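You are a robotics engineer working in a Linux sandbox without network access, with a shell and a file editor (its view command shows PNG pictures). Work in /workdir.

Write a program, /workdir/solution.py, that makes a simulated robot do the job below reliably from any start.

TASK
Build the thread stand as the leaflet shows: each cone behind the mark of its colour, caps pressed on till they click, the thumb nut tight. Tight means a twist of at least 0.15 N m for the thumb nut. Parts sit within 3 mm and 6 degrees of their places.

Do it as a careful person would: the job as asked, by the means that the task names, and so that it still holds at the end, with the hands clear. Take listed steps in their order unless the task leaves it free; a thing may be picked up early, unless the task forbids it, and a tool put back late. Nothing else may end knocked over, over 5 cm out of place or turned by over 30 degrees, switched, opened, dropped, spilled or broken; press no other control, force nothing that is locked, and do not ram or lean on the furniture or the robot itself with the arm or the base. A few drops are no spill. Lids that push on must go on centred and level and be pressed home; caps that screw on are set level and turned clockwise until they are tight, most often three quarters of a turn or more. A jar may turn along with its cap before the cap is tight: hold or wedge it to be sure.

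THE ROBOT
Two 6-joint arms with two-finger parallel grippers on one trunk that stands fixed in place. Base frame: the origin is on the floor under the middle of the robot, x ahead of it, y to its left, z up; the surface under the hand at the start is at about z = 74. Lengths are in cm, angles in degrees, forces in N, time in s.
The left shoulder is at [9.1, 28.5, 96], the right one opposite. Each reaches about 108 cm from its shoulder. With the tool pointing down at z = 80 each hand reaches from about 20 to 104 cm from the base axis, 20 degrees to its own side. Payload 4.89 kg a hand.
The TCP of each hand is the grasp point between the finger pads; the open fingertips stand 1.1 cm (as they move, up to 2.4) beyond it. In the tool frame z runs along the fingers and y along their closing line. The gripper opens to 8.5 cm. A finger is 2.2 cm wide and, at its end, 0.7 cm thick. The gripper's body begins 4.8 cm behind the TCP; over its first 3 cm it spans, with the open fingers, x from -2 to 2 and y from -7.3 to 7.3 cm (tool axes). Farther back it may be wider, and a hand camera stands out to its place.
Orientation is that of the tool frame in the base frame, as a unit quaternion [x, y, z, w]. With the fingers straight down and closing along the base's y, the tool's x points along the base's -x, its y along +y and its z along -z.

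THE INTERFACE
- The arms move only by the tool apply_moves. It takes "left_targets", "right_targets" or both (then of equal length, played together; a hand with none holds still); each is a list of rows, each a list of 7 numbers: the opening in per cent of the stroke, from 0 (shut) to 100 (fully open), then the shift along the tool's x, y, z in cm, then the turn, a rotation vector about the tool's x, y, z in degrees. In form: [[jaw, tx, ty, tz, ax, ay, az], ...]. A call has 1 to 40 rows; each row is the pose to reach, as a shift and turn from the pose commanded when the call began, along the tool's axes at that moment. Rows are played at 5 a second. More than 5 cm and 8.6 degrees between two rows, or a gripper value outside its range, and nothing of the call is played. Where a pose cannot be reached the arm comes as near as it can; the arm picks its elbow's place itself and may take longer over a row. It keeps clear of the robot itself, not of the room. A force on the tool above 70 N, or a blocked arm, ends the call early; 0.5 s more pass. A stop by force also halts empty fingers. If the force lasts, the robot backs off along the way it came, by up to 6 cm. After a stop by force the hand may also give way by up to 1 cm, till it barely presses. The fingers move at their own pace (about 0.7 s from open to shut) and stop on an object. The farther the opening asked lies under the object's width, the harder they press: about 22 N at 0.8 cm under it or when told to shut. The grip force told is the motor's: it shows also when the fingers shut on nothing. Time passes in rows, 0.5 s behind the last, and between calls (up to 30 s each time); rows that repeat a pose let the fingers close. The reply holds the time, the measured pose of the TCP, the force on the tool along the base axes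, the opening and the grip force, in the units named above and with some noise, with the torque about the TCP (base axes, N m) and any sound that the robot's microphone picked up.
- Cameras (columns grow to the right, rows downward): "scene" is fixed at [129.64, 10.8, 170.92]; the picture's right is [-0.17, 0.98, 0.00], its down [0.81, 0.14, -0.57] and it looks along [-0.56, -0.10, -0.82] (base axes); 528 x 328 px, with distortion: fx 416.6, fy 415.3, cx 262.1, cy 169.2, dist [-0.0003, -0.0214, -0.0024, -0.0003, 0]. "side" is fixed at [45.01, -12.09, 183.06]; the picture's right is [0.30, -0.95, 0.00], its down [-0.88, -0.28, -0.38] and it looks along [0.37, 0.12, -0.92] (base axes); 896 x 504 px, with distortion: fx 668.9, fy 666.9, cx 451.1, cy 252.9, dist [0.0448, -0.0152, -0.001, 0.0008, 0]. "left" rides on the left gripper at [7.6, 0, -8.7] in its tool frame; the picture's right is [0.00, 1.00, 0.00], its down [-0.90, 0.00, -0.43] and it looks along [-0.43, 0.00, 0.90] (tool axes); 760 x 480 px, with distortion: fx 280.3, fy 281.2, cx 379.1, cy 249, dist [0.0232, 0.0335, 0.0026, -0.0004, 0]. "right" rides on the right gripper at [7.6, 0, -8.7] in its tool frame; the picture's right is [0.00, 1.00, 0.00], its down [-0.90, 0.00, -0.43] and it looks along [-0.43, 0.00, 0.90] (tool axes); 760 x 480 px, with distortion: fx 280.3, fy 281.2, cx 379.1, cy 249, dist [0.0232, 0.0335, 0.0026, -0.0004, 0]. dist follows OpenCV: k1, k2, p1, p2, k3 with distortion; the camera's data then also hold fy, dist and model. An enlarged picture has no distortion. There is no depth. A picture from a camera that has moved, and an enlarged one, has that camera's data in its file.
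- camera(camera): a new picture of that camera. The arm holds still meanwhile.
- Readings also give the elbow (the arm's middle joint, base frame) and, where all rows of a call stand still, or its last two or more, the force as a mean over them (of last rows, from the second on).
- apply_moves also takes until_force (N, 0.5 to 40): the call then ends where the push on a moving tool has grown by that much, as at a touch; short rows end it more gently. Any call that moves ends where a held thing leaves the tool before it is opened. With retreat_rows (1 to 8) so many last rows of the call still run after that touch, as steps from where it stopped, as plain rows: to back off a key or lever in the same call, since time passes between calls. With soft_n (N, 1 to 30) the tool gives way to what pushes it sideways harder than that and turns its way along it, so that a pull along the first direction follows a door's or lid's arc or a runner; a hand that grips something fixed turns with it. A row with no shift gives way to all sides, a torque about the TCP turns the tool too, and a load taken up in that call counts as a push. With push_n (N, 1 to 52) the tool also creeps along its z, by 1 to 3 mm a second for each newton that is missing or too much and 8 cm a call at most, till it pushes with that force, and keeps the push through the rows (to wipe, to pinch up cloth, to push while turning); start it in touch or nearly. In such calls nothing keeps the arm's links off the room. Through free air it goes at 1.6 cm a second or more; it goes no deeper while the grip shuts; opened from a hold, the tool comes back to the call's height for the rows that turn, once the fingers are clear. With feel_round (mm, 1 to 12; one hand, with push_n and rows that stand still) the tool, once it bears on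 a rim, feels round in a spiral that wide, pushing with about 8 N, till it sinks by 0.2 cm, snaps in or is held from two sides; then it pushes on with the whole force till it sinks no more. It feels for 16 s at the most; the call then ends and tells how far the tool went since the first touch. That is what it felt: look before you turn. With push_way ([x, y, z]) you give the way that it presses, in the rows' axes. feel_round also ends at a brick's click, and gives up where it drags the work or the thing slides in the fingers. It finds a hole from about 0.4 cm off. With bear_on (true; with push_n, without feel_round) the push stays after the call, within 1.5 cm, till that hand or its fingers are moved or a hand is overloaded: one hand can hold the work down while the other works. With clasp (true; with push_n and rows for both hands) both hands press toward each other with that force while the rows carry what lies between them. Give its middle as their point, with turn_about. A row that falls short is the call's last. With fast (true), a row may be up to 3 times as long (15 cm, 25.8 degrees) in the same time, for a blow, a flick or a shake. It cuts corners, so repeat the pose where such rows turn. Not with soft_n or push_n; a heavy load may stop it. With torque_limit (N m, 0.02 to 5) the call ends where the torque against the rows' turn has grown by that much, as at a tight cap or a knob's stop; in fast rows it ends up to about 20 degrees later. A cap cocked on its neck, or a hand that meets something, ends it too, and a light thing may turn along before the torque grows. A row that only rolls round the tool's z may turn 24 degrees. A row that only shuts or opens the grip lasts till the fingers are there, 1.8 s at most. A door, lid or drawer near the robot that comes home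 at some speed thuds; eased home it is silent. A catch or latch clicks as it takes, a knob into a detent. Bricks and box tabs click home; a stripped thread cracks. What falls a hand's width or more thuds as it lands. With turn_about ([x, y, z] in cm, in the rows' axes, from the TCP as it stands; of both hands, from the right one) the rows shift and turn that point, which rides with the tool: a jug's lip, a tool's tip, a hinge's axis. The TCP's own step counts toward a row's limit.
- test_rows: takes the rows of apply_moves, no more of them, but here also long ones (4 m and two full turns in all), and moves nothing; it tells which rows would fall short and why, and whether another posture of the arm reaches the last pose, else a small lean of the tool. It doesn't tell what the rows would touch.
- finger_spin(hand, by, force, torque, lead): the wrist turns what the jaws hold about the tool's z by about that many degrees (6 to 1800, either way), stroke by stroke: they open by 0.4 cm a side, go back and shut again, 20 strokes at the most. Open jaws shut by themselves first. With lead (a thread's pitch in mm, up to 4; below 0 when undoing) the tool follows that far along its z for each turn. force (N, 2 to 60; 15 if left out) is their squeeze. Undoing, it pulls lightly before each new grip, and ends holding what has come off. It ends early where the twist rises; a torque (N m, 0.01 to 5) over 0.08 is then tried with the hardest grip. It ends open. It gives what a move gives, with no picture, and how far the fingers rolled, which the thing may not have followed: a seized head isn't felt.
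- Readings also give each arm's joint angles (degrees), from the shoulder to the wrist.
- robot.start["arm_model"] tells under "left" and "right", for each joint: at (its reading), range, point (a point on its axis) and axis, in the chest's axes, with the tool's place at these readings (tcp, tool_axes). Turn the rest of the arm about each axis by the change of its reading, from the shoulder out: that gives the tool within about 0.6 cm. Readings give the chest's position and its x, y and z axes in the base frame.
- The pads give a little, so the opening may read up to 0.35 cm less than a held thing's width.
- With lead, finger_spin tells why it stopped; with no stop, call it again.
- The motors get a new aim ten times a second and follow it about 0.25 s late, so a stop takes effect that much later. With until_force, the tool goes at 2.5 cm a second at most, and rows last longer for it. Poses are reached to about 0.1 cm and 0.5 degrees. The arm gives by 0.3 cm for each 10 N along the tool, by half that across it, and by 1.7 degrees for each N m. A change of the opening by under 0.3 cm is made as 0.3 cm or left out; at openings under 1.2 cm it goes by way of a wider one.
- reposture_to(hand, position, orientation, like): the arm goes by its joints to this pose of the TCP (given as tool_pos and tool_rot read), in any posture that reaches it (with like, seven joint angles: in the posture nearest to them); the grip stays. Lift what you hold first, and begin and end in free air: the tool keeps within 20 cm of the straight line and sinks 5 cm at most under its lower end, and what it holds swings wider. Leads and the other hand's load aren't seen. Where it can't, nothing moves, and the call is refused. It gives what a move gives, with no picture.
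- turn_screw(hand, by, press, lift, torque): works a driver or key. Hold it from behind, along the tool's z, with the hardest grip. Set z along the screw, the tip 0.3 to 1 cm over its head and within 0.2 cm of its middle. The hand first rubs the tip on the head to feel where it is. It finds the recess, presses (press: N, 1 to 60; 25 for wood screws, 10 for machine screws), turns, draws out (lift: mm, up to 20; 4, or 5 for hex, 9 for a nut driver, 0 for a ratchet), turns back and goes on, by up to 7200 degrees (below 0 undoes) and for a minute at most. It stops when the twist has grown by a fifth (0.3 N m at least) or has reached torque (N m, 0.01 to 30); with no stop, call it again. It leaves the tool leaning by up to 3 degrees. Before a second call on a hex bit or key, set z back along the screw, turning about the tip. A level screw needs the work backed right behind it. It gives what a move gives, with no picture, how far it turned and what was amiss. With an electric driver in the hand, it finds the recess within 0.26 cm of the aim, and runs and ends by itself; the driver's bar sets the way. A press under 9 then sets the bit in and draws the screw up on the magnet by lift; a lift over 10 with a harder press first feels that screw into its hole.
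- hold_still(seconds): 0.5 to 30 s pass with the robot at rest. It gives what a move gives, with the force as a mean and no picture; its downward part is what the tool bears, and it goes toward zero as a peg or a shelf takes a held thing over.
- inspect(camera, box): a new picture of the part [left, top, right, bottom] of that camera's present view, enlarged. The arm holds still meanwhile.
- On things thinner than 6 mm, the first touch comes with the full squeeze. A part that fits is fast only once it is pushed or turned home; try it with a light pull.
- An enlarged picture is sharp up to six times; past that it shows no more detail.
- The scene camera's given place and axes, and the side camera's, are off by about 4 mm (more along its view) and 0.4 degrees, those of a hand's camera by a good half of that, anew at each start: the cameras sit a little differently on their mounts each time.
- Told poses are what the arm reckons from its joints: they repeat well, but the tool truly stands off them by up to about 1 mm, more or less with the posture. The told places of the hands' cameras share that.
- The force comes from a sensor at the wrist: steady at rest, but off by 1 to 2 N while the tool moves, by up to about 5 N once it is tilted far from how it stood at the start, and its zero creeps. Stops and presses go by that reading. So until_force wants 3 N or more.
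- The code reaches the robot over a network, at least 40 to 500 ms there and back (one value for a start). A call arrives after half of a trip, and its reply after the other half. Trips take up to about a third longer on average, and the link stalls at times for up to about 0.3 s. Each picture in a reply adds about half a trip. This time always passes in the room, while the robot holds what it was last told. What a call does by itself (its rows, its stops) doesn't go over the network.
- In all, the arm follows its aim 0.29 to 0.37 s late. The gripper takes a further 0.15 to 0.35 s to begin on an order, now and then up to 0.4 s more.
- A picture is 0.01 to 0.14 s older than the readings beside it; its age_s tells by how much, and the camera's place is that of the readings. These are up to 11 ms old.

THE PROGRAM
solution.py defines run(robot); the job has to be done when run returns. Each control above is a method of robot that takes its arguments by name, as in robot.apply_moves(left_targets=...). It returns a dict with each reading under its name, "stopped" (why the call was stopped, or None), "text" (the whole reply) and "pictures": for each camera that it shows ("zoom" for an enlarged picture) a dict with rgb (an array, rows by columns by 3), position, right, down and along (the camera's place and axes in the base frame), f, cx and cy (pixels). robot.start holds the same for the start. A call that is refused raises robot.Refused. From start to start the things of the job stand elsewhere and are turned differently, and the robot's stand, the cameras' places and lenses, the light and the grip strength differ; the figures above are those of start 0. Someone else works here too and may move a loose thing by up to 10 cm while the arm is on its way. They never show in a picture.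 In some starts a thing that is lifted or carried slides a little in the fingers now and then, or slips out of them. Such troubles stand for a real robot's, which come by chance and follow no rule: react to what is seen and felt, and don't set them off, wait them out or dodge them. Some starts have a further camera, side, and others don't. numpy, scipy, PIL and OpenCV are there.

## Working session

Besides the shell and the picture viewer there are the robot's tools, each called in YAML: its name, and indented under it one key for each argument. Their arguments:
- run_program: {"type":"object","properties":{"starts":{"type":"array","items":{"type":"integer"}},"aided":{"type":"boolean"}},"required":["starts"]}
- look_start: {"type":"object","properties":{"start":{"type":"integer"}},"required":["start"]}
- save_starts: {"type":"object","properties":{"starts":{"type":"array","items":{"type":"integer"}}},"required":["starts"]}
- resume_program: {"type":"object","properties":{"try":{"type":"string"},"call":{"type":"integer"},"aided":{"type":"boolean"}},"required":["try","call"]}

Start 0 reads:
clock: 0.0
left_tool_pos: [67.5, 42.21, 108.73]
left_tool_rot: [0.001, 1.0, -0.001, 0.001]
left_ft_force: [0.0, 0.0, 0.0]
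left_wrist_torque: [0.0, 0.0, 0.0]
left_finger_gap: 8.51
left_finger_force: 0.0
left_joint angles: [-12.9, 15.0, 0.0, 81.1, 96.1, 89.9, -12.9]
left_elbow: [16.91, 43.8, 137.09]
right_tool_pos: [59.59, -14.41, 111.39]
right_tool_rot: [0.0, 1.0, 0.0, 0.0]
right_ft_force: [0.0, 0.0, 0.0]
right_wrist_torque: [0.0, 0.0, 0.0]
right_finger_gap: 8.51
right_finger_force: 0.1
right_joint angles: [14.4, 13.1, 0.0, 79.6, 92.7, 90.0, 14.4]
right_elbow: [15.09, -38.9, 137.4]
chest position: [0.0, 0.01, 96.0]
chest axes: [[1.0, -0.0004, 0.0], [0.0004, 1.0, 0.0], [0.0, 0.0, 1.0]]
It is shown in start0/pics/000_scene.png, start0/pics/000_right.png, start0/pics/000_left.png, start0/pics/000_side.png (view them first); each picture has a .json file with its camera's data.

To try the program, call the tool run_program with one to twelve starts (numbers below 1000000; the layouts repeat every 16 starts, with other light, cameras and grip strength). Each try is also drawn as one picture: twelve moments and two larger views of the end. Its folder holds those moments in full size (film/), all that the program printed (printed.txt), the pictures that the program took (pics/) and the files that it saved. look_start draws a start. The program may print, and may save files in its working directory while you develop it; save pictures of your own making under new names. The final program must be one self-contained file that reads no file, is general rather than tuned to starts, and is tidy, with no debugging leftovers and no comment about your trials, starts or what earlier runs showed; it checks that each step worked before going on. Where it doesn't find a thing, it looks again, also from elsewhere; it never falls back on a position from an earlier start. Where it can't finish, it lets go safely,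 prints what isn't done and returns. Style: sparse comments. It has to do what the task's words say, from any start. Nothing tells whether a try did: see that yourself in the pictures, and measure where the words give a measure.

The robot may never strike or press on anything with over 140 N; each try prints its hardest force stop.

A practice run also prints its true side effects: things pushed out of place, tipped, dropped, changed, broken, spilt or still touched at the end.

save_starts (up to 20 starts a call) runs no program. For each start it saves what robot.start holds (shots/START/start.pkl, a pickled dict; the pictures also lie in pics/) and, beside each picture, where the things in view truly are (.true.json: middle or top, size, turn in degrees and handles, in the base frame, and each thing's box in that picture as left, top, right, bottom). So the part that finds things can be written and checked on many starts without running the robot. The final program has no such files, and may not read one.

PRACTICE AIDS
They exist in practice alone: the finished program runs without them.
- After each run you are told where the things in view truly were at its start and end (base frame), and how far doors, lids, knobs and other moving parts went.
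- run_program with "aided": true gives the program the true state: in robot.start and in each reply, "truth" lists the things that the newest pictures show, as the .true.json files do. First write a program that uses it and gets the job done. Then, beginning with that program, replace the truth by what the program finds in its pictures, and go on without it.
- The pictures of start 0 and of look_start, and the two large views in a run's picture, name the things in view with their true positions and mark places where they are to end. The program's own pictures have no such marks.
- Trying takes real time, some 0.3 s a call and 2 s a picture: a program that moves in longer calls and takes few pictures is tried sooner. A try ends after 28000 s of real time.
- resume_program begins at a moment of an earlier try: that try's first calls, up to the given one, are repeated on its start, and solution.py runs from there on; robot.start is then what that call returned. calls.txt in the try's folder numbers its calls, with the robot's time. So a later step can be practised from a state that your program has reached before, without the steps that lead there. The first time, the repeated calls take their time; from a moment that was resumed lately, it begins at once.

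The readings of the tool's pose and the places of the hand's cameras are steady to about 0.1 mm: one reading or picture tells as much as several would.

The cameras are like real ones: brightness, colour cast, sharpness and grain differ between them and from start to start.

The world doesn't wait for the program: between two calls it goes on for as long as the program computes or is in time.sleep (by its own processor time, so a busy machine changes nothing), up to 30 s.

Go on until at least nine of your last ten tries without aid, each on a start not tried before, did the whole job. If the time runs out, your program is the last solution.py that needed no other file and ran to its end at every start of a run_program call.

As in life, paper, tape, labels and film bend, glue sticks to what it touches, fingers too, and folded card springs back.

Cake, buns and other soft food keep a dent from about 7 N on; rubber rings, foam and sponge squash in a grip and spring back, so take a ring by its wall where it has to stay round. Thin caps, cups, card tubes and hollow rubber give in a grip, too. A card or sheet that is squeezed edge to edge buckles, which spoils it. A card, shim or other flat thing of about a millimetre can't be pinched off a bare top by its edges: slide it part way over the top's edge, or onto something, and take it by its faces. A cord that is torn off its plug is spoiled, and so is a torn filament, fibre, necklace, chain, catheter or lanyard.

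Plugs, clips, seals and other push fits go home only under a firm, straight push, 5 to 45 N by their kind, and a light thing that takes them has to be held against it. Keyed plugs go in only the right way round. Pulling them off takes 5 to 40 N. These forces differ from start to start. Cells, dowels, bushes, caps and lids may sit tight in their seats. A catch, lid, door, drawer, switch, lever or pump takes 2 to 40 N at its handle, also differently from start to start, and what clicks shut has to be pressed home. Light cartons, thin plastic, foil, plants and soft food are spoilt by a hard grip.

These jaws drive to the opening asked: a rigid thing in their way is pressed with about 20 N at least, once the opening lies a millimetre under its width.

```bash
cd /workdir; ls -laR . | head -60; cat start0/pics/*.json; nproc; free -g; python3 -c "import numpy, scipy, cv2, PIL; print(numpy.__version__, scipy.__version__, cv2.__version__, PIL.__version__)"
```

```text
.:
total 16
drwxr-xr-x  4 agent agent 4096 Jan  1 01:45 .
drwxr-xr-x 22 root  root  4096 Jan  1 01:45 ..
drwxr-xr-x  2 agent agent 4096 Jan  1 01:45 pics
drwxr-xr-x  3 agent agent 4096 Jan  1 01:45 start0

./pics:
total 8
drwxr-xr-x 2 agent agent 4096 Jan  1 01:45 .
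drwxr-xr-x 4 agent agent 4096 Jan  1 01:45 ..

./start0:
total 12
drwxr-xr-x 3 agent agent 4096 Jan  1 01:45 .
drwxr-xr-x 4 agent agent 4096 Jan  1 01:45 ..
drwxr-xr-x 2 agent agent 4096 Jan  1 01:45 pics

./start0/pics:
total 1932
drwxr-xr-x 2 agent agent   4096 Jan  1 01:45 .
drwxr-xr-x 3 agent agent   4096 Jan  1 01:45 ..
-rw-r--r-- 1 agent agent    272 Jan  1  1970 000_left.json
-rw-r--r-- 1 agent agent 456279 Jan  1  1970 000_left.png
-rw-r--r-- 1 agent agent    273 Jan  1  1970 000_right.json
-rw-r--r-- 1 agent agent 534730 Jan  1  1970 000_right.png
-rw-r--r-- 1 agent agent    277 Jan  1  1970 000_scene.json
-rw-r--r-- 1 agent agent 312571 Jan  1  1970 000_scene.png
-rw-r--r-- 1 agent agent    270 Jan  1  1970 000_side.json
-rw-r--r-- 1 agent agent 642808 Jan  1  1970 000_side.png
{"position": [59.93, 42.23, 117.48], "right": [0.0027, 1.0, -0.003], "down": [0.9026, -0.0011, 0.4304], "along": [0.4304, -0.0039, -0.9026], "f": 280.3, "cx": 379.1, "cy": 249.0, "fy": 281.2, "dist": [0.0232, 0.0335, 0.0026, -0.0004, 0], "model": "radial", "age_s": 0.047}{"position": [52.02, -14.42, 120.11], "right": [0.0024, 1.0, -0.0011], "down": [0.9032, -0.0017, 0.4292], "along": [0.4292, -0.002, -0.9032], "f": 280.3, "cx": 379.1, "cy": 249.0, "fy": 281.2, "dist": [0.0232, 0.0335, 0.0026, -0.0004, 0], "model": "radial", "age_s": 0.041}{"position": [129.64, 10.8, 170.92], "right": [-0.1745, 0.9847, 0.0], "down": [0.8082, 0.1432, -0.5712], "along": [-0.5625, -0.0997, -0.8208], "f": 416.6, "cx": 262.1, "cy": 169.2, "fy": 415.3, "dist": [-0.0003, -0.0214, -0.0024, -0.0003, 0], "model": "radial", "age_s": 0.097}{"position": [45.01, -12.09, 183.06], "right": [0.303, -0.953, 0.0], "down": [-0.88, -0.2798, -0.3839], "along": [0.3659, 0.1163, -0.9234], "f": 668.9, "cx": 451.1, "cy": 252.9, "fy":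 666.9, "dist": [0.0448, -0.0152, -0.001, 0.0008, 0], "model": "radial", "age_s": 0.11}2
               total        used        free      shared  buff/cache   available
Mem:               3           0           3           0           0           3
Swap:              0           0           0
2.3.5 1.16.1 4.12.0 12.3.0
```

View /workdir/start0/pics/000_scene.png

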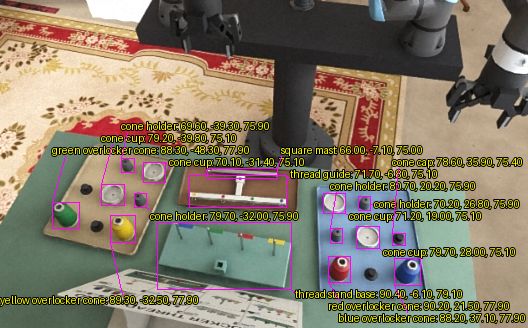

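View /workdir/start0/pics/000_side.png

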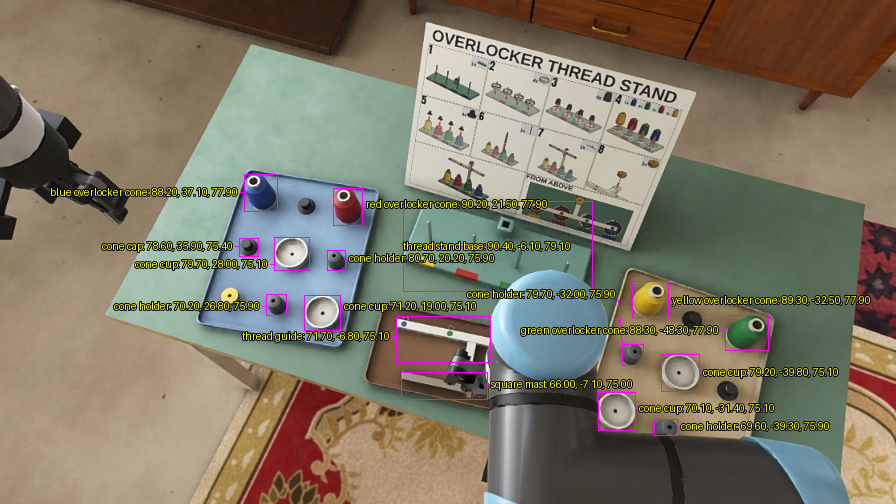

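View /workdir/start0/pics/000_left.png

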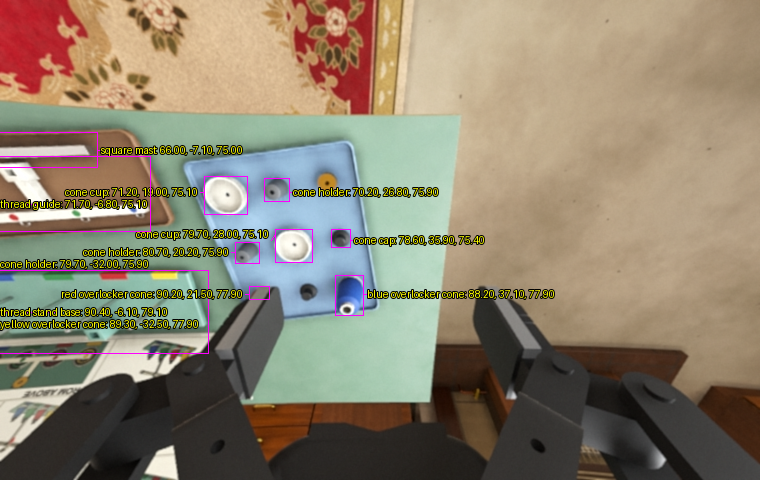

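View /workdir/start0/pics/000_right.png

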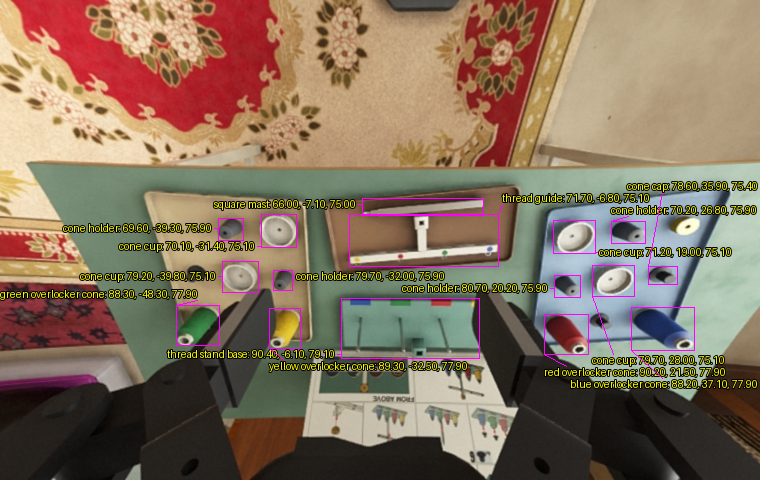

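save_starts:
  starts: [0,1,2,3,4,5,6,7,8,9,10,11,12,13,14,15]

```text
shots/0: start.pkl, pics/000_scene.true.json, pics/000_right.true.json, pics/000_left.true.json, pics/000_side.true.json
shots/1: start.pkl, pics/000_scene.true.json, pics/000_right.true.json, pics/000_left.true.json, pics/000_side.true.json
shots/2: start.pkl, pics/000_scene.true.json, pics/000_right.true.json, pics/000_left.true.json, pics/000_side.true.json
shots/3: start.pkl, pics/000_scene.true.json, pics/000_right.true.json, pics/000_left.true.json, pics/000_side.true.json
shots/4: start.pkl, pics/000_scene.true.json, pics/000_right.true.json, pics/000_left.true.json, pics/000_side.true.json
shots/5: start.pkl, pics/000_scene.true.json, pics/000_right.true.json, pics/000_left.true.json, pics/000_side.true.json
shots/6: start.pkl, pics/000_scene.true.json, pics/000_right.true.json, pics/000_left.true.json, pics/000_side.true.json
shots/7: start.pkl, pics/000_scene.true.json, pics/000_right.true.json, pics/000_left.true.json, pics/000_side.true.json
shots/8: start.pkl, pics/000_scene.true.json, pics/000_right.true.json, pics/000_left.true.json, pics/000_side.true.json
shots/9: start.pkl, pics/000_scene.true.json, pics/000_right.true.json, pics/000_left.true.json, pics/000_side.true.json
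shots/10: start.pkl, pics/000_scene.true.json, pics/000_right.true.json, pics/000_left.true.json, pics/000_side.true.json
shots/11: start.pkl, pics/000_scene.true.json, pics/000_right.true.json, pics/000_left.true.json, pics/000_side.true.json
shots/12: start.pkl, pics/000_scene.true.json, pics/000_right.true.json, pics/000_left.true.json, pics/000_side.true.json
shots/13: start.pkl, pics/000_scene.true.json, pics/000_right.true.json, pics/000_left.true.json, pics/000_side.true.json
shots/14: start.pkl, pics/000_scene.true.json, pics/000_right.true.json, pics/000_left.true.json, pics/000_side.true.json
shots/15: start.pkl, pics/000_scene.true.json, pics/000_right.true.json, pics/000_left.true.json, pics/000_side.true.json
```

```bash
cd /workdir; ls shots/*/pics | head -80; for c in scene right left side; do echo $c; cat shots/0/pics/000_$c.true.json; echo; done; python3 -c "
import pickle
s=pickle.load(open('shots/0/start.pkl','rb'))
for k,v in s.items():
    if k=='pictures':
        for c,p in v.items(): print(c,{a:(b if a!='rgb' else b.shape) for a,b in p.items()})
    else: print(k,':',v)
"
```

```text
shots/0/pics:
000_left.json
000_left.png
000_left.true.json
000_right.json
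000_right.png
000_right.true.json
000_scene.json
000_scene.png
000_scene.true.json
000_side.json
000_side.png
000_side.true.json

shots/1/pics:
000_left.json
000_left.png
000_left.true.json
000_right.json
000_right.png
000_right.true.json
000_scene.json
000_scene.png
000_scene.true.json
000_side.json
000_side.png
000_side.true.json

shots/10/pics:
000_left.json
000_left.png
000_left.true.json
000_right.json
000_right.png
000_right.true.json
000_scene.json
000_scene.png
000_scene.true.json
000_side.json
000_side.png
000_side.true.json

shots/11/pics:
000_left.json
000_left.png
000_left.true.json
000_right.json
000_right.png
000_right.true.json
000_scene.json
000_scene.png
000_scene.true.json
000_side.json
000_side.png
000_side.true.json

shots/12/pics:
000_left.json
000_left.png
000_left.true.json
000_right.json
000_right.png
000_right.true.json
000_scene.json
000_scene.png
000_scene.true.json
000_side.json
000_side.png
000_side.true.json

shots/13/pics:
000_left.json
000_left.png
000_left.true.json
000_right.json
000_right.png
000_right.true.json
000_scene.json
000_scene.png
000_scene.true.json
scene
{"time_s": 0.0, "things": [{"name": "thread stand base", "centre": [90.4, -6.1, 79.1], "size": [31.0, 11.8, 10.2], "yaw": -91.0, "tilt": 0, "foot_top_z": [74.0, 84.1], "box": [157, 222, 291, 289]}, {"name": "cone cup", "centre": [71.2, 19.0, 75.1], "size": [5.8, 5.8, 1.4], "yaw": -82.0, "tilt": 0, "foot_top_z": [74.4, 75.8], "box": [323, 193, 345, 213]}, {"name": "cone holder", "centre": [70.2, 26.8, 75.9], "size": [3.0, 2.9, 3.0], "yaw": -82.0, "tilt": 0, "foot_top_z": [74.4, 77.4], "box": [358, 196, 370, 210]}, {"name": "yellow overlocker cone", "centre": [89.3, -32.5, 77.9], "size": [4.8, 4.8, 7.0], "yaw": -93.0, "tilt": 0, "foot_top_z": [74.4, 81.4], "box": [110, 215, 135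, 242]}, {"name": "cone cup", "centre": [79.7, 28.0, 75.1], "size": [5.8, 5.8, 1.4], "yaw": -82.0, "tilt": 0, "foot_top_z": [74.4, 75.8], "box": [356, 226, 379, 248]}, {"name": "cone holder", "centre": [80.7, 20.2, 75.9], "size": [3.0, 2.9, 3.0], "yaw": -82.0, "tilt": 0, "foot_top_z": [74.4, 77.4], "box": [330, 228, 342, 243]}, {"name": "red overlocker cone", "centre": [90.2, 21.5, 77.9], "size": [4.8, 4.8, 7.0], "yaw": -82.0, "tilt": 0, "foot_top_z": [74.4, 81.4], "box": [328, 256, 350, 282]}, {"name": "cone cup", "centre": [70.1, -31.4, 75.1], "size": [5.8, 5.8, 1.4], "yaw": -93.0, "tilt": 0, "foot_top_z": [74.4, 75.8], "box": [143, 162, 165, 182]}, {"name": "cone holder", "centre": [79.7, -32.0, 75.9], "size": [3.0, 2.9, 3.0], "yaw": -93.0, "tilt": 0, "foot_top_z": [74.4, 77.4], "box": [134, 193, 146, 207]}, {"name": "green overlocker cone", "centre": [88.3, -48.3, 77.9], "size": [4.8, 4.8, 7.0], "yaw": -93.0, "tilt": 0, "foot_top_z": [74.4, 81.4], "box": [52, 202, 79, 228]}, {"name": "cone cup", "centre": [79.2, -39.8, 75.1], "size": [5.8, 5.8, 1.4], "yaw": -93.0, "tilt": 0, "foot_top_z": [74.4, 75.8], "box": [101, 184, 124, 205]}, {"name": "cone holder", "centre": [69.6, -39.3, 75.9], "size": [3.0, 2.9, 3.0], "yaw": -93.0, "tilt": 0, "foot_top_z": [74.4, 77.4], "box": [121, 158, 134, 172]}, {"name": "blue overlocker cone", "centre": [88.2, 37.1, 77.9], "size": [4.8, 4.8, 7.0], "yaw": -82.0, "tilt": 0, "foot_top_z": [74.4, 81.4], "box": [394, 258, 420, 285]}, {"name": "square mast", "centre": [66.0, -7.1, 75.0], "size": [1.2, 1.2, 19.7], "yaw": 44.0, "tilt": 90, "foot_top_z": [74.4, 75.6], "box": [207, 168, 277, 178]}, {"name": "thread guide", "centre": [71.7, -6.8, 75.1], "size": [26.0, 8.7, 1.4], "yaw": 95.0, "tilt": 0, "foot_top_z": [74.4, 75.8], "box": [189, 175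, 286, 207]}, {"name": "cone cap", "centre": [78.6, 35.9, 75.4], "size": [3.2, 3.2, 2.0], "yaw": -82.0, "tilt": 0, "foot_top_z": [74.4, 76.4], "box": [392, 233, 405, 245]}]}
right
{"time_s": 0.0, "things": [{"name": "thread stand base", "centre": [90.4, -6.1, 79.1], "size": [31.0, 11.8, 10.2], "yaw": -91.0, "tilt": 0, "foot_top_z": [74.0, 84.1], "box": [341, 298, 479, 358]}, {"name": "cone cup", "centre": [71.2, 19.0, 75.1], "size": [5.8, 5.8, 1.4], "yaw": -82.0, "tilt": 0, "foot_top_z": [74.4, 75.8], "box": [553, 220, 595, 253]}, {"name": "cone holder", "centre": [70.2, 26.8, 75.9], "size": [3.0, 2.9, 3.0], "yaw": -82.0, "tilt": 0, "foot_top_z": [74.4, 77.4], "box": [611, 221, 645, 243]}, {"name": "yellow overlocker cone", "centre": [89.3, -32.5, 77.9], "size": [4.8, 4.8, 7.0], "yaw": -93.0, "tilt": 0, "foot_top_z": [74.4, 81.4], "box": [269, 308, 300, 348]}, {"name": "cone cup", "centre": [79.7, 28.0, 75.1], "size": [5.8, 5.8, 1.4], "yaw": -82.0, "tilt": 0, "foot_top_z": [74.4, 75.8], "box": [592, 265, 634, 296]}, {"name": "cone holder", "centre": [80.7, 20.2, 75.9], "size": [3.0, 2.9, 3.0], "yaw": -82.0, "tilt": 0, "foot_top_z": [74.4, 77.4], "box": [554, 275, 580, 297]}, {"name": "red overlocker cone", "centre": [90.2, 21.5, 77.9], "size": [4.8, 4.8, 7.0], "yaw": -82.0, "tilt": 0, "foot_top_z": [74.4, 81.4], "box": [544, 314, 588, 354]}, {"name": "cone cup", "centre": [70.1, -31.4, 75.1], "size": [5.8, 5.8, 1.4], "yaw": -93.0, "tilt": 0, "foot_top_z": [74.4, 75.8], "box": [261, 214, 296, 247]}, {"name": "cone holder", "centre": [79.7, -32.0, 75.9], "size": [3.0, 2.9, 3.0], "yaw": -93.0, "tilt": 0, "foot_top_z": [74.4, 77.4], "box": [273, 270, 292, 290]}, {"name": "green overlocker cone", "centre": [88.3, -48.3, 77.9], "size": [4.8, 4.8, 7.0], "yaw": -93.0, "tilt": 0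, "foot_top_z": [74.4, 81.4], "box": [176, 305, 219, 345]}, {"name": "cone cup", "centre": [79.2, -39.8, 75.1], "size": [5.8, 5.8, 1.4], "yaw": -93.0, "tilt": 0, "foot_top_z": [74.4, 75.8], "box": [222, 261, 258, 292]}, {"name": "cone holder", "centre": [69.6, -39.3, 75.9], "size": [3.0, 2.9, 3.0], "yaw": -93.0, "tilt": 0, "foot_top_z": [74.4, 77.4], "box": [218, 218, 243, 240]}, {"name": "blue overlocker cone", "centre": [88.2, 37.1, 77.9], "size": [4.8, 4.8, 7.0], "yaw": -82.0, "tilt": 0, "foot_top_z": [74.4, 81.4], "box": [631, 307, 694, 350]}, {"name": "square mast", "centre": [66.0, -7.1, 75.0], "size": [1.2, 1.2, 19.7], "yaw": 44.0, "tilt": 90, "foot_top_z": [74.4, 75.6], "box": [362, 198, 483, 215]}, {"name": "thread guide", "centre": [71.7, -6.8, 75.1], "size": [26.0, 8.7, 1.4], "yaw": 95.0, "tilt": 0, "foot_top_z": [74.4, 75.8], "box": [349, 214, 498, 266]}, {"name": "cone cap", "centre": [78.6, 35.9, 75.4], "size": [3.2, 3.2, 2.0], "yaw": -82.0, "tilt": 0, "foot_top_z": [74.4, 76.4], "box": [648, 266, 677, 284]}]}
left
{"time_s": 0.0, "things": [{"name": "thread stand base", "centre": [90.4, -6.1, 79.1], "size": [31.0, 11.8, 10.2], "yaw": -91.0, "tilt": 0, "foot_top_z": [74.0, 84.1], "box": [-94, 270, 208, 353]}, {"name": "cone cup", "centre": [71.2, 19.0, 75.1], "size": [5.8, 5.8, 1.4], "yaw": -82.0, "tilt": 0, "foot_top_z": [74.4, 75.8], "box": [204, 176, 247, 214]}, {"name": "cone holder", "centre": [70.2, 26.8, 75.9], "size": [3.0, 2.9, 3.0], "yaw": -82.0, "tilt": 0, "foot_top_z": [74.4, 77.4], "box": [264, 178, 289, 201]}, {"name": "yellow overlocker cone", "centre": [89.3, -32.5, 77.9], "size": [4.8, 4.8, 7.0], "yaw": -93.0, "tilt": 0, "foot_top_z": [74.4, 81.4], "box": [-187, 289, -79, 344]}, {"name": "cone cup", "centre": [79.7, 28.0, 75.1], "size": [5.8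, 5.8, 1.4], "yaw": -82.0, "tilt": 0, "foot_top_z": [74.4, 75.8], "box": [275, 229, 312, 262]}, {"name": "cone holder", "centre": [80.7, 20.2, 75.9], "size": [3.0, 2.9, 3.0], "yaw": -82.0, "tilt": 0, "foot_top_z": [74.4, 77.4], "box": [235, 242, 259, 263]}, {"name": "red overlocker cone", "centre": [90.2, 21.5, 77.9], "size": [4.8, 4.8, 7.0], "yaw": -82.0, "tilt": 0, "foot_top_z": [74.4, 81.4], "box": [249, 286, 269, 299]}, {"name": "cone cup", "centre": [70.1, -31.4, 75.1], "size": [5.8, 5.8, 1.4], "yaw": -93.0, "tilt": 0, "foot_top_z": [74.4, 75.8]}, {"name": "cone holder", "centre": [79.7, -32.0, 75.9], "size": [3.0, 2.9, 3.0], "yaw": -93.0, "tilt": 0, "foot_top_z": [74.4, 77.4], "box": [-180, 235, -147, 259]}, {"name": "green overlocker cone", "centre": [88.3, -48.3, 77.9], "size": [4.8, 4.8, 7.0], "yaw": -93.0, "tilt": 0, "foot_top_z": [74.4, 81.4]}, {"name": "cone cup", "centre": [79.2, -39.8, 75.1], "size": [5.8, 5.8, 1.4], "yaw": -93.0, "tilt": 0, "foot_top_z": [74.4, 75.8]}, {"name": "cone holder", "centre": [69.6, -39.3, 75.9], "size": [3.0, 2.9, 3.0], "yaw": -93.0, "tilt": 0, "foot_top_z": [74.4, 77.4]}, {"name": "blue overlocker cone", "centre": [88.2, 37.1, 77.9], "size": [4.8, 4.8, 7.0], "yaw": -82.0, "tilt": 0, "foot_top_z": [74.4, 81.4], "box": [335, 275, 363, 315]}, {"name": "square mast", "centre": [66.0, -7.1, 75.0], "size": [1.2, 1.2, 19.7], "yaw": 44.0, "tilt": 90, "foot_top_z": [74.4, 75.6], "box": [-103, 132, 97, 167]}, {"name": "thread guide", "centre": [71.7, -6.8, 75.1], "size": [26.0, 8.7, 1.4], "yaw": 95.0, "tilt": 0, "foot_top_z": [74.4, 75.8], "box": [-77, 156, 150, 231]}, {"name": "cone cap", "centre": [78.6, 35.9, 75.4], "size": [3.2, 3.2, 2.0], "yaw": -82.0, "tilt": 0, "foot_top_z": [74.4, 76.4], "box": [331, 229, 350, 247]}]}
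side
{"time_s": 0.0, "things": [{"name": "thread stand base", "centre": [90.4, -6.1, 79.1], "size": [31.0, 11.8, 10.2], "yaw": -91.0, "tilt": 0, "foot_top_z": [74.0, 84.1], "box": [403, 201, 592, 291]}, {"name": "cone cup", "centre": [71.2, 19.0, 75.1], "size": [5.8, 5.8, 1.4], "yaw": -82.0, "tilt": 0, "foot_top_z": [74.4, 75.8], "box": [304, 295, 340, 330]}, {"name": "cone holder", "centre": [70.2, 26.8, 75.9], "size": [3.0, 2.9, 3.0], "yaw": -82.0, "tilt": 0, "foot_top_z": [74.4, 77.4], "box": [266, 294, 286, 315]}, {"name": "yellow overlocker cone", "centre": [89.3, -32.5, 77.9], "size": [4.8, 4.8, 7.0], "yaw": -93.0, "tilt": 0, "foot_top_z": [74.4, 81.4], "box": [632, 281, 668, 317]}, {"name": "cone cup", "centre": [79.7, 28.0, 75.1], "size": [5.8, 5.8, 1.4], "yaw": -82.0, "tilt": 0, "foot_top_z": [74.4, 75.8], "box": [274, 237, 309, 270]}, {"name": "cone holder", "centre": [80.7, 20.2, 75.9], "size": [3.0, 2.9, 3.0], "yaw": -82.0, "tilt": 0, "foot_top_z": [74.4, 77.4], "box": [327, 250, 345, 270]}, {"name": "red overlocker cone", "centre": [90.2, 21.5, 77.9], "size": [4.8, 4.8, 7.0], "yaw": -82.0, "tilt": 0, "foot_top_z": [74.4, 81.4], "box": [333, 188, 362, 225]}, {"name": "cone cup", "centre": [70.1, -31.4, 75.1], "size": [5.8, 5.8, 1.4], "yaw": -93.0, "tilt": 0, "foot_top_z": [74.4, 75.8], "box": [598, 392, 635, 430]}, {"name": "cone holder", "centre": [79.7, -32.0, 75.9], "size": [3.0, 2.9, 3.0], "yaw": -93.0, "tilt": 0, "foot_top_z": [74.4, 77.4], "box": [622, 344, 643, 365]}, {"name": "green overlocker cone", "centre": [88.3, -48.3, 77.9], "size": [4.8, 4.8, 7.0], "yaw": -93.0, "tilt": 0, "foot_top_z": [74.4, 81.4], "box": [725, 315, 768, 350]}, {"name": "cone cup", "centre": [79.2, -39.8, 75.1], "size": [5.8, 5.8, 1.4], "yaw": -93.0, "tilt": 0, "foot_top_z":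 [74.4, 75.8], "box": [661, 354, 699, 391]}, {"name": "cone holder", "centre": [69.6, -39.3, 75.9], "size": [3.0, 2.9, 3.0], "yaw": -93.0, "tilt": 0, "foot_top_z": [74.4, 77.4], "box": [654, 419, 677, 435]}, {"name": "blue overlocker cone", "centre": [88.2, 37.1, 77.9], "size": [4.8, 4.8, 7.0], "yaw": -82.0, "tilt": 0, "foot_top_z": [74.4, 81.4], "box": [244, 174, 277, 211]}, {"name": "square mast", "centre": [66.0, -7.1, 75.0], "size": [1.2, 1.2, 19.7], "yaw": 44.0, "tilt": 90, "foot_top_z": [74.4, 75.6], "box": [401, 372, 487, 399]}, {"name": "thread guide", "centre": [71.7, -6.8, 75.1], "size": [26.0, 8.7, 1.4], "yaw": 95.0, "tilt": 0, "foot_top_z": [74.4, 75.8], "box": [396, 316, 490, 362]}, {"name": "cone cap", "centre": [78.6, 35.9, 75.4], "size": [3.2, 3.2, 2.0], "yaw": -82.0, "tilt": 0, "foot_top_z": [74.4, 76.4], "box": [239, 238, 258, 256]}]}
stopped : None
text : clock: 0.0
left_tool_pos: [67.5, 42.21, 108.73]
left_tool_rot: [0.001, 1.0, -0.001, 0.001]
left_ft_force: [0.0, 0.0, 0.0]
left_wrist_torque: [0.0, 0.0, 0.0]
left_finger_gap: 8.51
left_finger_force: 0.0
left_joint angles: [-12.9, 15.0, 0.0, 81.1, 96.1, 89.9, -12.9]
left_elbow: [16.91, 43.8, 137.09]
right_tool_pos: [59.59, -14.41, 111.39]
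right_tool_rot: [0.0, 1.0, 0.0, 0.0]
right_ft_force: [0.0, 0.0, 0.0]
right_wrist_torque: [0.0, 0.0, 0.0]
right_finger_gap: 8.51
right_finger_force: 0.1
right_joint angles: [14.4, 13.1, 0.0, 79.6, 92.7, 90.0, 14.4]
right_elbow: [15.09, -38.9, 137.4]
chest position: [0.0, 0.01, 96.0]
chest axes: [[1.0, -0.0004, 0.0], [0.0004, 1.0, 0.0], [0.0, 0.0, 1.0]]
clock : 0.0
left_tool_pos : [67.5, 42.21, 108.73]
left_tool_rot : [0.001, 1.0, -0.001, 0.001]
left_ft_force : [0.0, 0.0, 0.0]
left_wrist_torque : [0.0, 0.0, 0.0]
left_finger_gap : 8.51
left_finger_force : 0.0
left_joint angles : [-12.9, 15.0, 0.0, 81.1, 96.1, 89.9, -12.9]
left_elbow : [16.91, 43.8, 137.09]
right_tool_pos : [59.59, -14.41, 111.39]
right_tool_rot : [0.0, 1.0, 0.0, 0.0]
right_ft_force : [0.0, 0.0, 0.0]
right_wrist_torque : [0.0, 0.0, 0.0]
right_finger_gap : 8.51
right_finger_force : 0.1
right_joint angles : [14.4, 13.1, 0.0, 79.6, 92.7, 90.0, 14.4]
right_elbow : [15.09, -38.9, 137.4]
chest position : [0.0, 0.01, 96.0]
chest axes : [[1.0, -0.0004, 0.0], [0.0004, 1.0, 0.0], [0.0, 0.0, 1.0]]
scene {'position': array([129.64,  10.8 , 170.92]), 'right': array([-0.1745,  0.9847,  0.    ]), 'down': array([ 0.8082,  0.1432, -0.5712]), 'along': array([-0.5625, -0.0997, -0.8208]), 'f': 416.6, 'cx': 262.1, 'cy': 169.2, 'fy': 415.3, 'dist': array([-0.0003, -0.0214, -0.0024, -0.0003,  0.    ]), 'model': 'radial', 'age_s': 0.097, 'rgb': (328, 528, 3)}
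right {'position': array([ 52.02, -14.42, 120.11]), 'right': array([ 0.0024,  1.    , -0.0011]), 'down': array([ 0.9032, -0.0017,  0.4292]), 'along': array([ 0.4292, -0.002 , -0.9032]), 'f': 280.3, 'cx': 379.1, 'cy': 249.0, 'fy': 281.2, 'dist': array([ 0.0232,  0.0335,  0.0026, -0.0004,  0.    ]), 'model': 'radial', 'age_s': 0.041, 'rgb': (480, 760, 3)}
left {'position': array([ 59.93,  42.23, 117.48]), 'right': array([ 0.0027,  1.    , -0.003 ]), 'down': array([ 0.9026, -0.0011,  0.4304]), 'along': array([ 0.4304, -0.0039, -0.9026]), 'f': 280.3, 'cx': 379.1, 'cy': 249.0, 'fy': 281.2, 'dist': array([ 0.0232,  0.0335,  0.0026, -0.0004,  0.    ]), 'model': 'radial', 'age_s': 0.047, 'rgb': (480, 760, 3)}
side {'position': array([ 45.01, -12.09, 183.06]), 'right': array([ 0.303, -0.953,  0.   ]), 'down': array([-0.88  , -0.2798, -0.3839]), 'along': array([ 0.3659,  0.1163, -0.9234]), 'f': 668.9, 'cx': 451.1, 'cy': 252.9, 'fy': 666.9, 'dist': array([ 0.0448, -0.0152, -0.001 ,  0.0008,  0.    ]), 'model': 'radial', 'age_s': 0.11, 'rgb': (504, 896, 3)}
arm_model : {'left': {'at': [-12.86, 15.0, 0.0, 81.07, 96.13, 89.88, -12.89], 'range': [[-170.0, 170.0], [-95.0, 112.0], [0.0, 0.0], [2.0, 164.0], [-66.0, 273.0], [-170.0, 170.0], [-175.0, 175.0]], 'point': [[6.0, 42.0, 0.0], [9.07, 28.55, 0.0], [9.07, 28.55, 0.0], [16.88, 43.76, 41.05], [54.88, 52.44, 36.91], [57.71, 40.06, 36.91], [67.47, 42.27, 26.92]], 'axis': [[0.0, 0.0, -1.0], [-0.2225, 0.9749, 0.0], [0.0, 0.0, 0.0], [-0.2225, 0.9749, 0.0], [0.2225, -0.9749, 0.0], [0.9749, 0.2225, 0.0011], [-0.0015, 0.0017, 1.0]], 'slides': [False, False, False, False, False, False, False], 'tcp': [67.49, 42.24, 12.71], 'tool_axes': [[-1.0, 0.0006, -0.0015], [0.0007, 1.0, -0.0017], [0.0015, -0.0017, -1.0]]}, 'right': {'at': [14.4, 13.08, 0.0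, 79.59, 92.66, 89.98, 14.42], 'range': [[-170.0, 170.0], [-95.0, 112.0], [0.0, 0.0], [2.0, 164.0], [-66.0, 273.0], [-170.0, 170.0], [-175.0, 175.0]], 'point': [[6.0, -42.0, 0.0], [2.57, -28.63, 0.0], [2.57, -28.63, 0.0], [15.15, -38.93, 41.4], [53.07, -29.19, 39.57], [49.92, -16.89, 39.57], [59.6, -14.4, 29.57]], 'axis': [[0.0, 0.0, 1.0], [-0.2486, 0.9686, 0.0], [0.0, 0.0, 0.0], [-0.2486, 0.9686, 0.0], [0.2486, -0.9686, 0.0], [-0.9686, -0.2486, 0.0002], [-0.0002, 0.0003, -1.0]], 'slides': [False, False, False, False, False, False, False], 'tcp': [59.6, -14.4, 15.36], 'tool_axes': [[-1.0, 0.0003, 0.0002], [0.0003, 1.0, 0.0003], [-0.0002, 0.0003, -1.0]]}}
```

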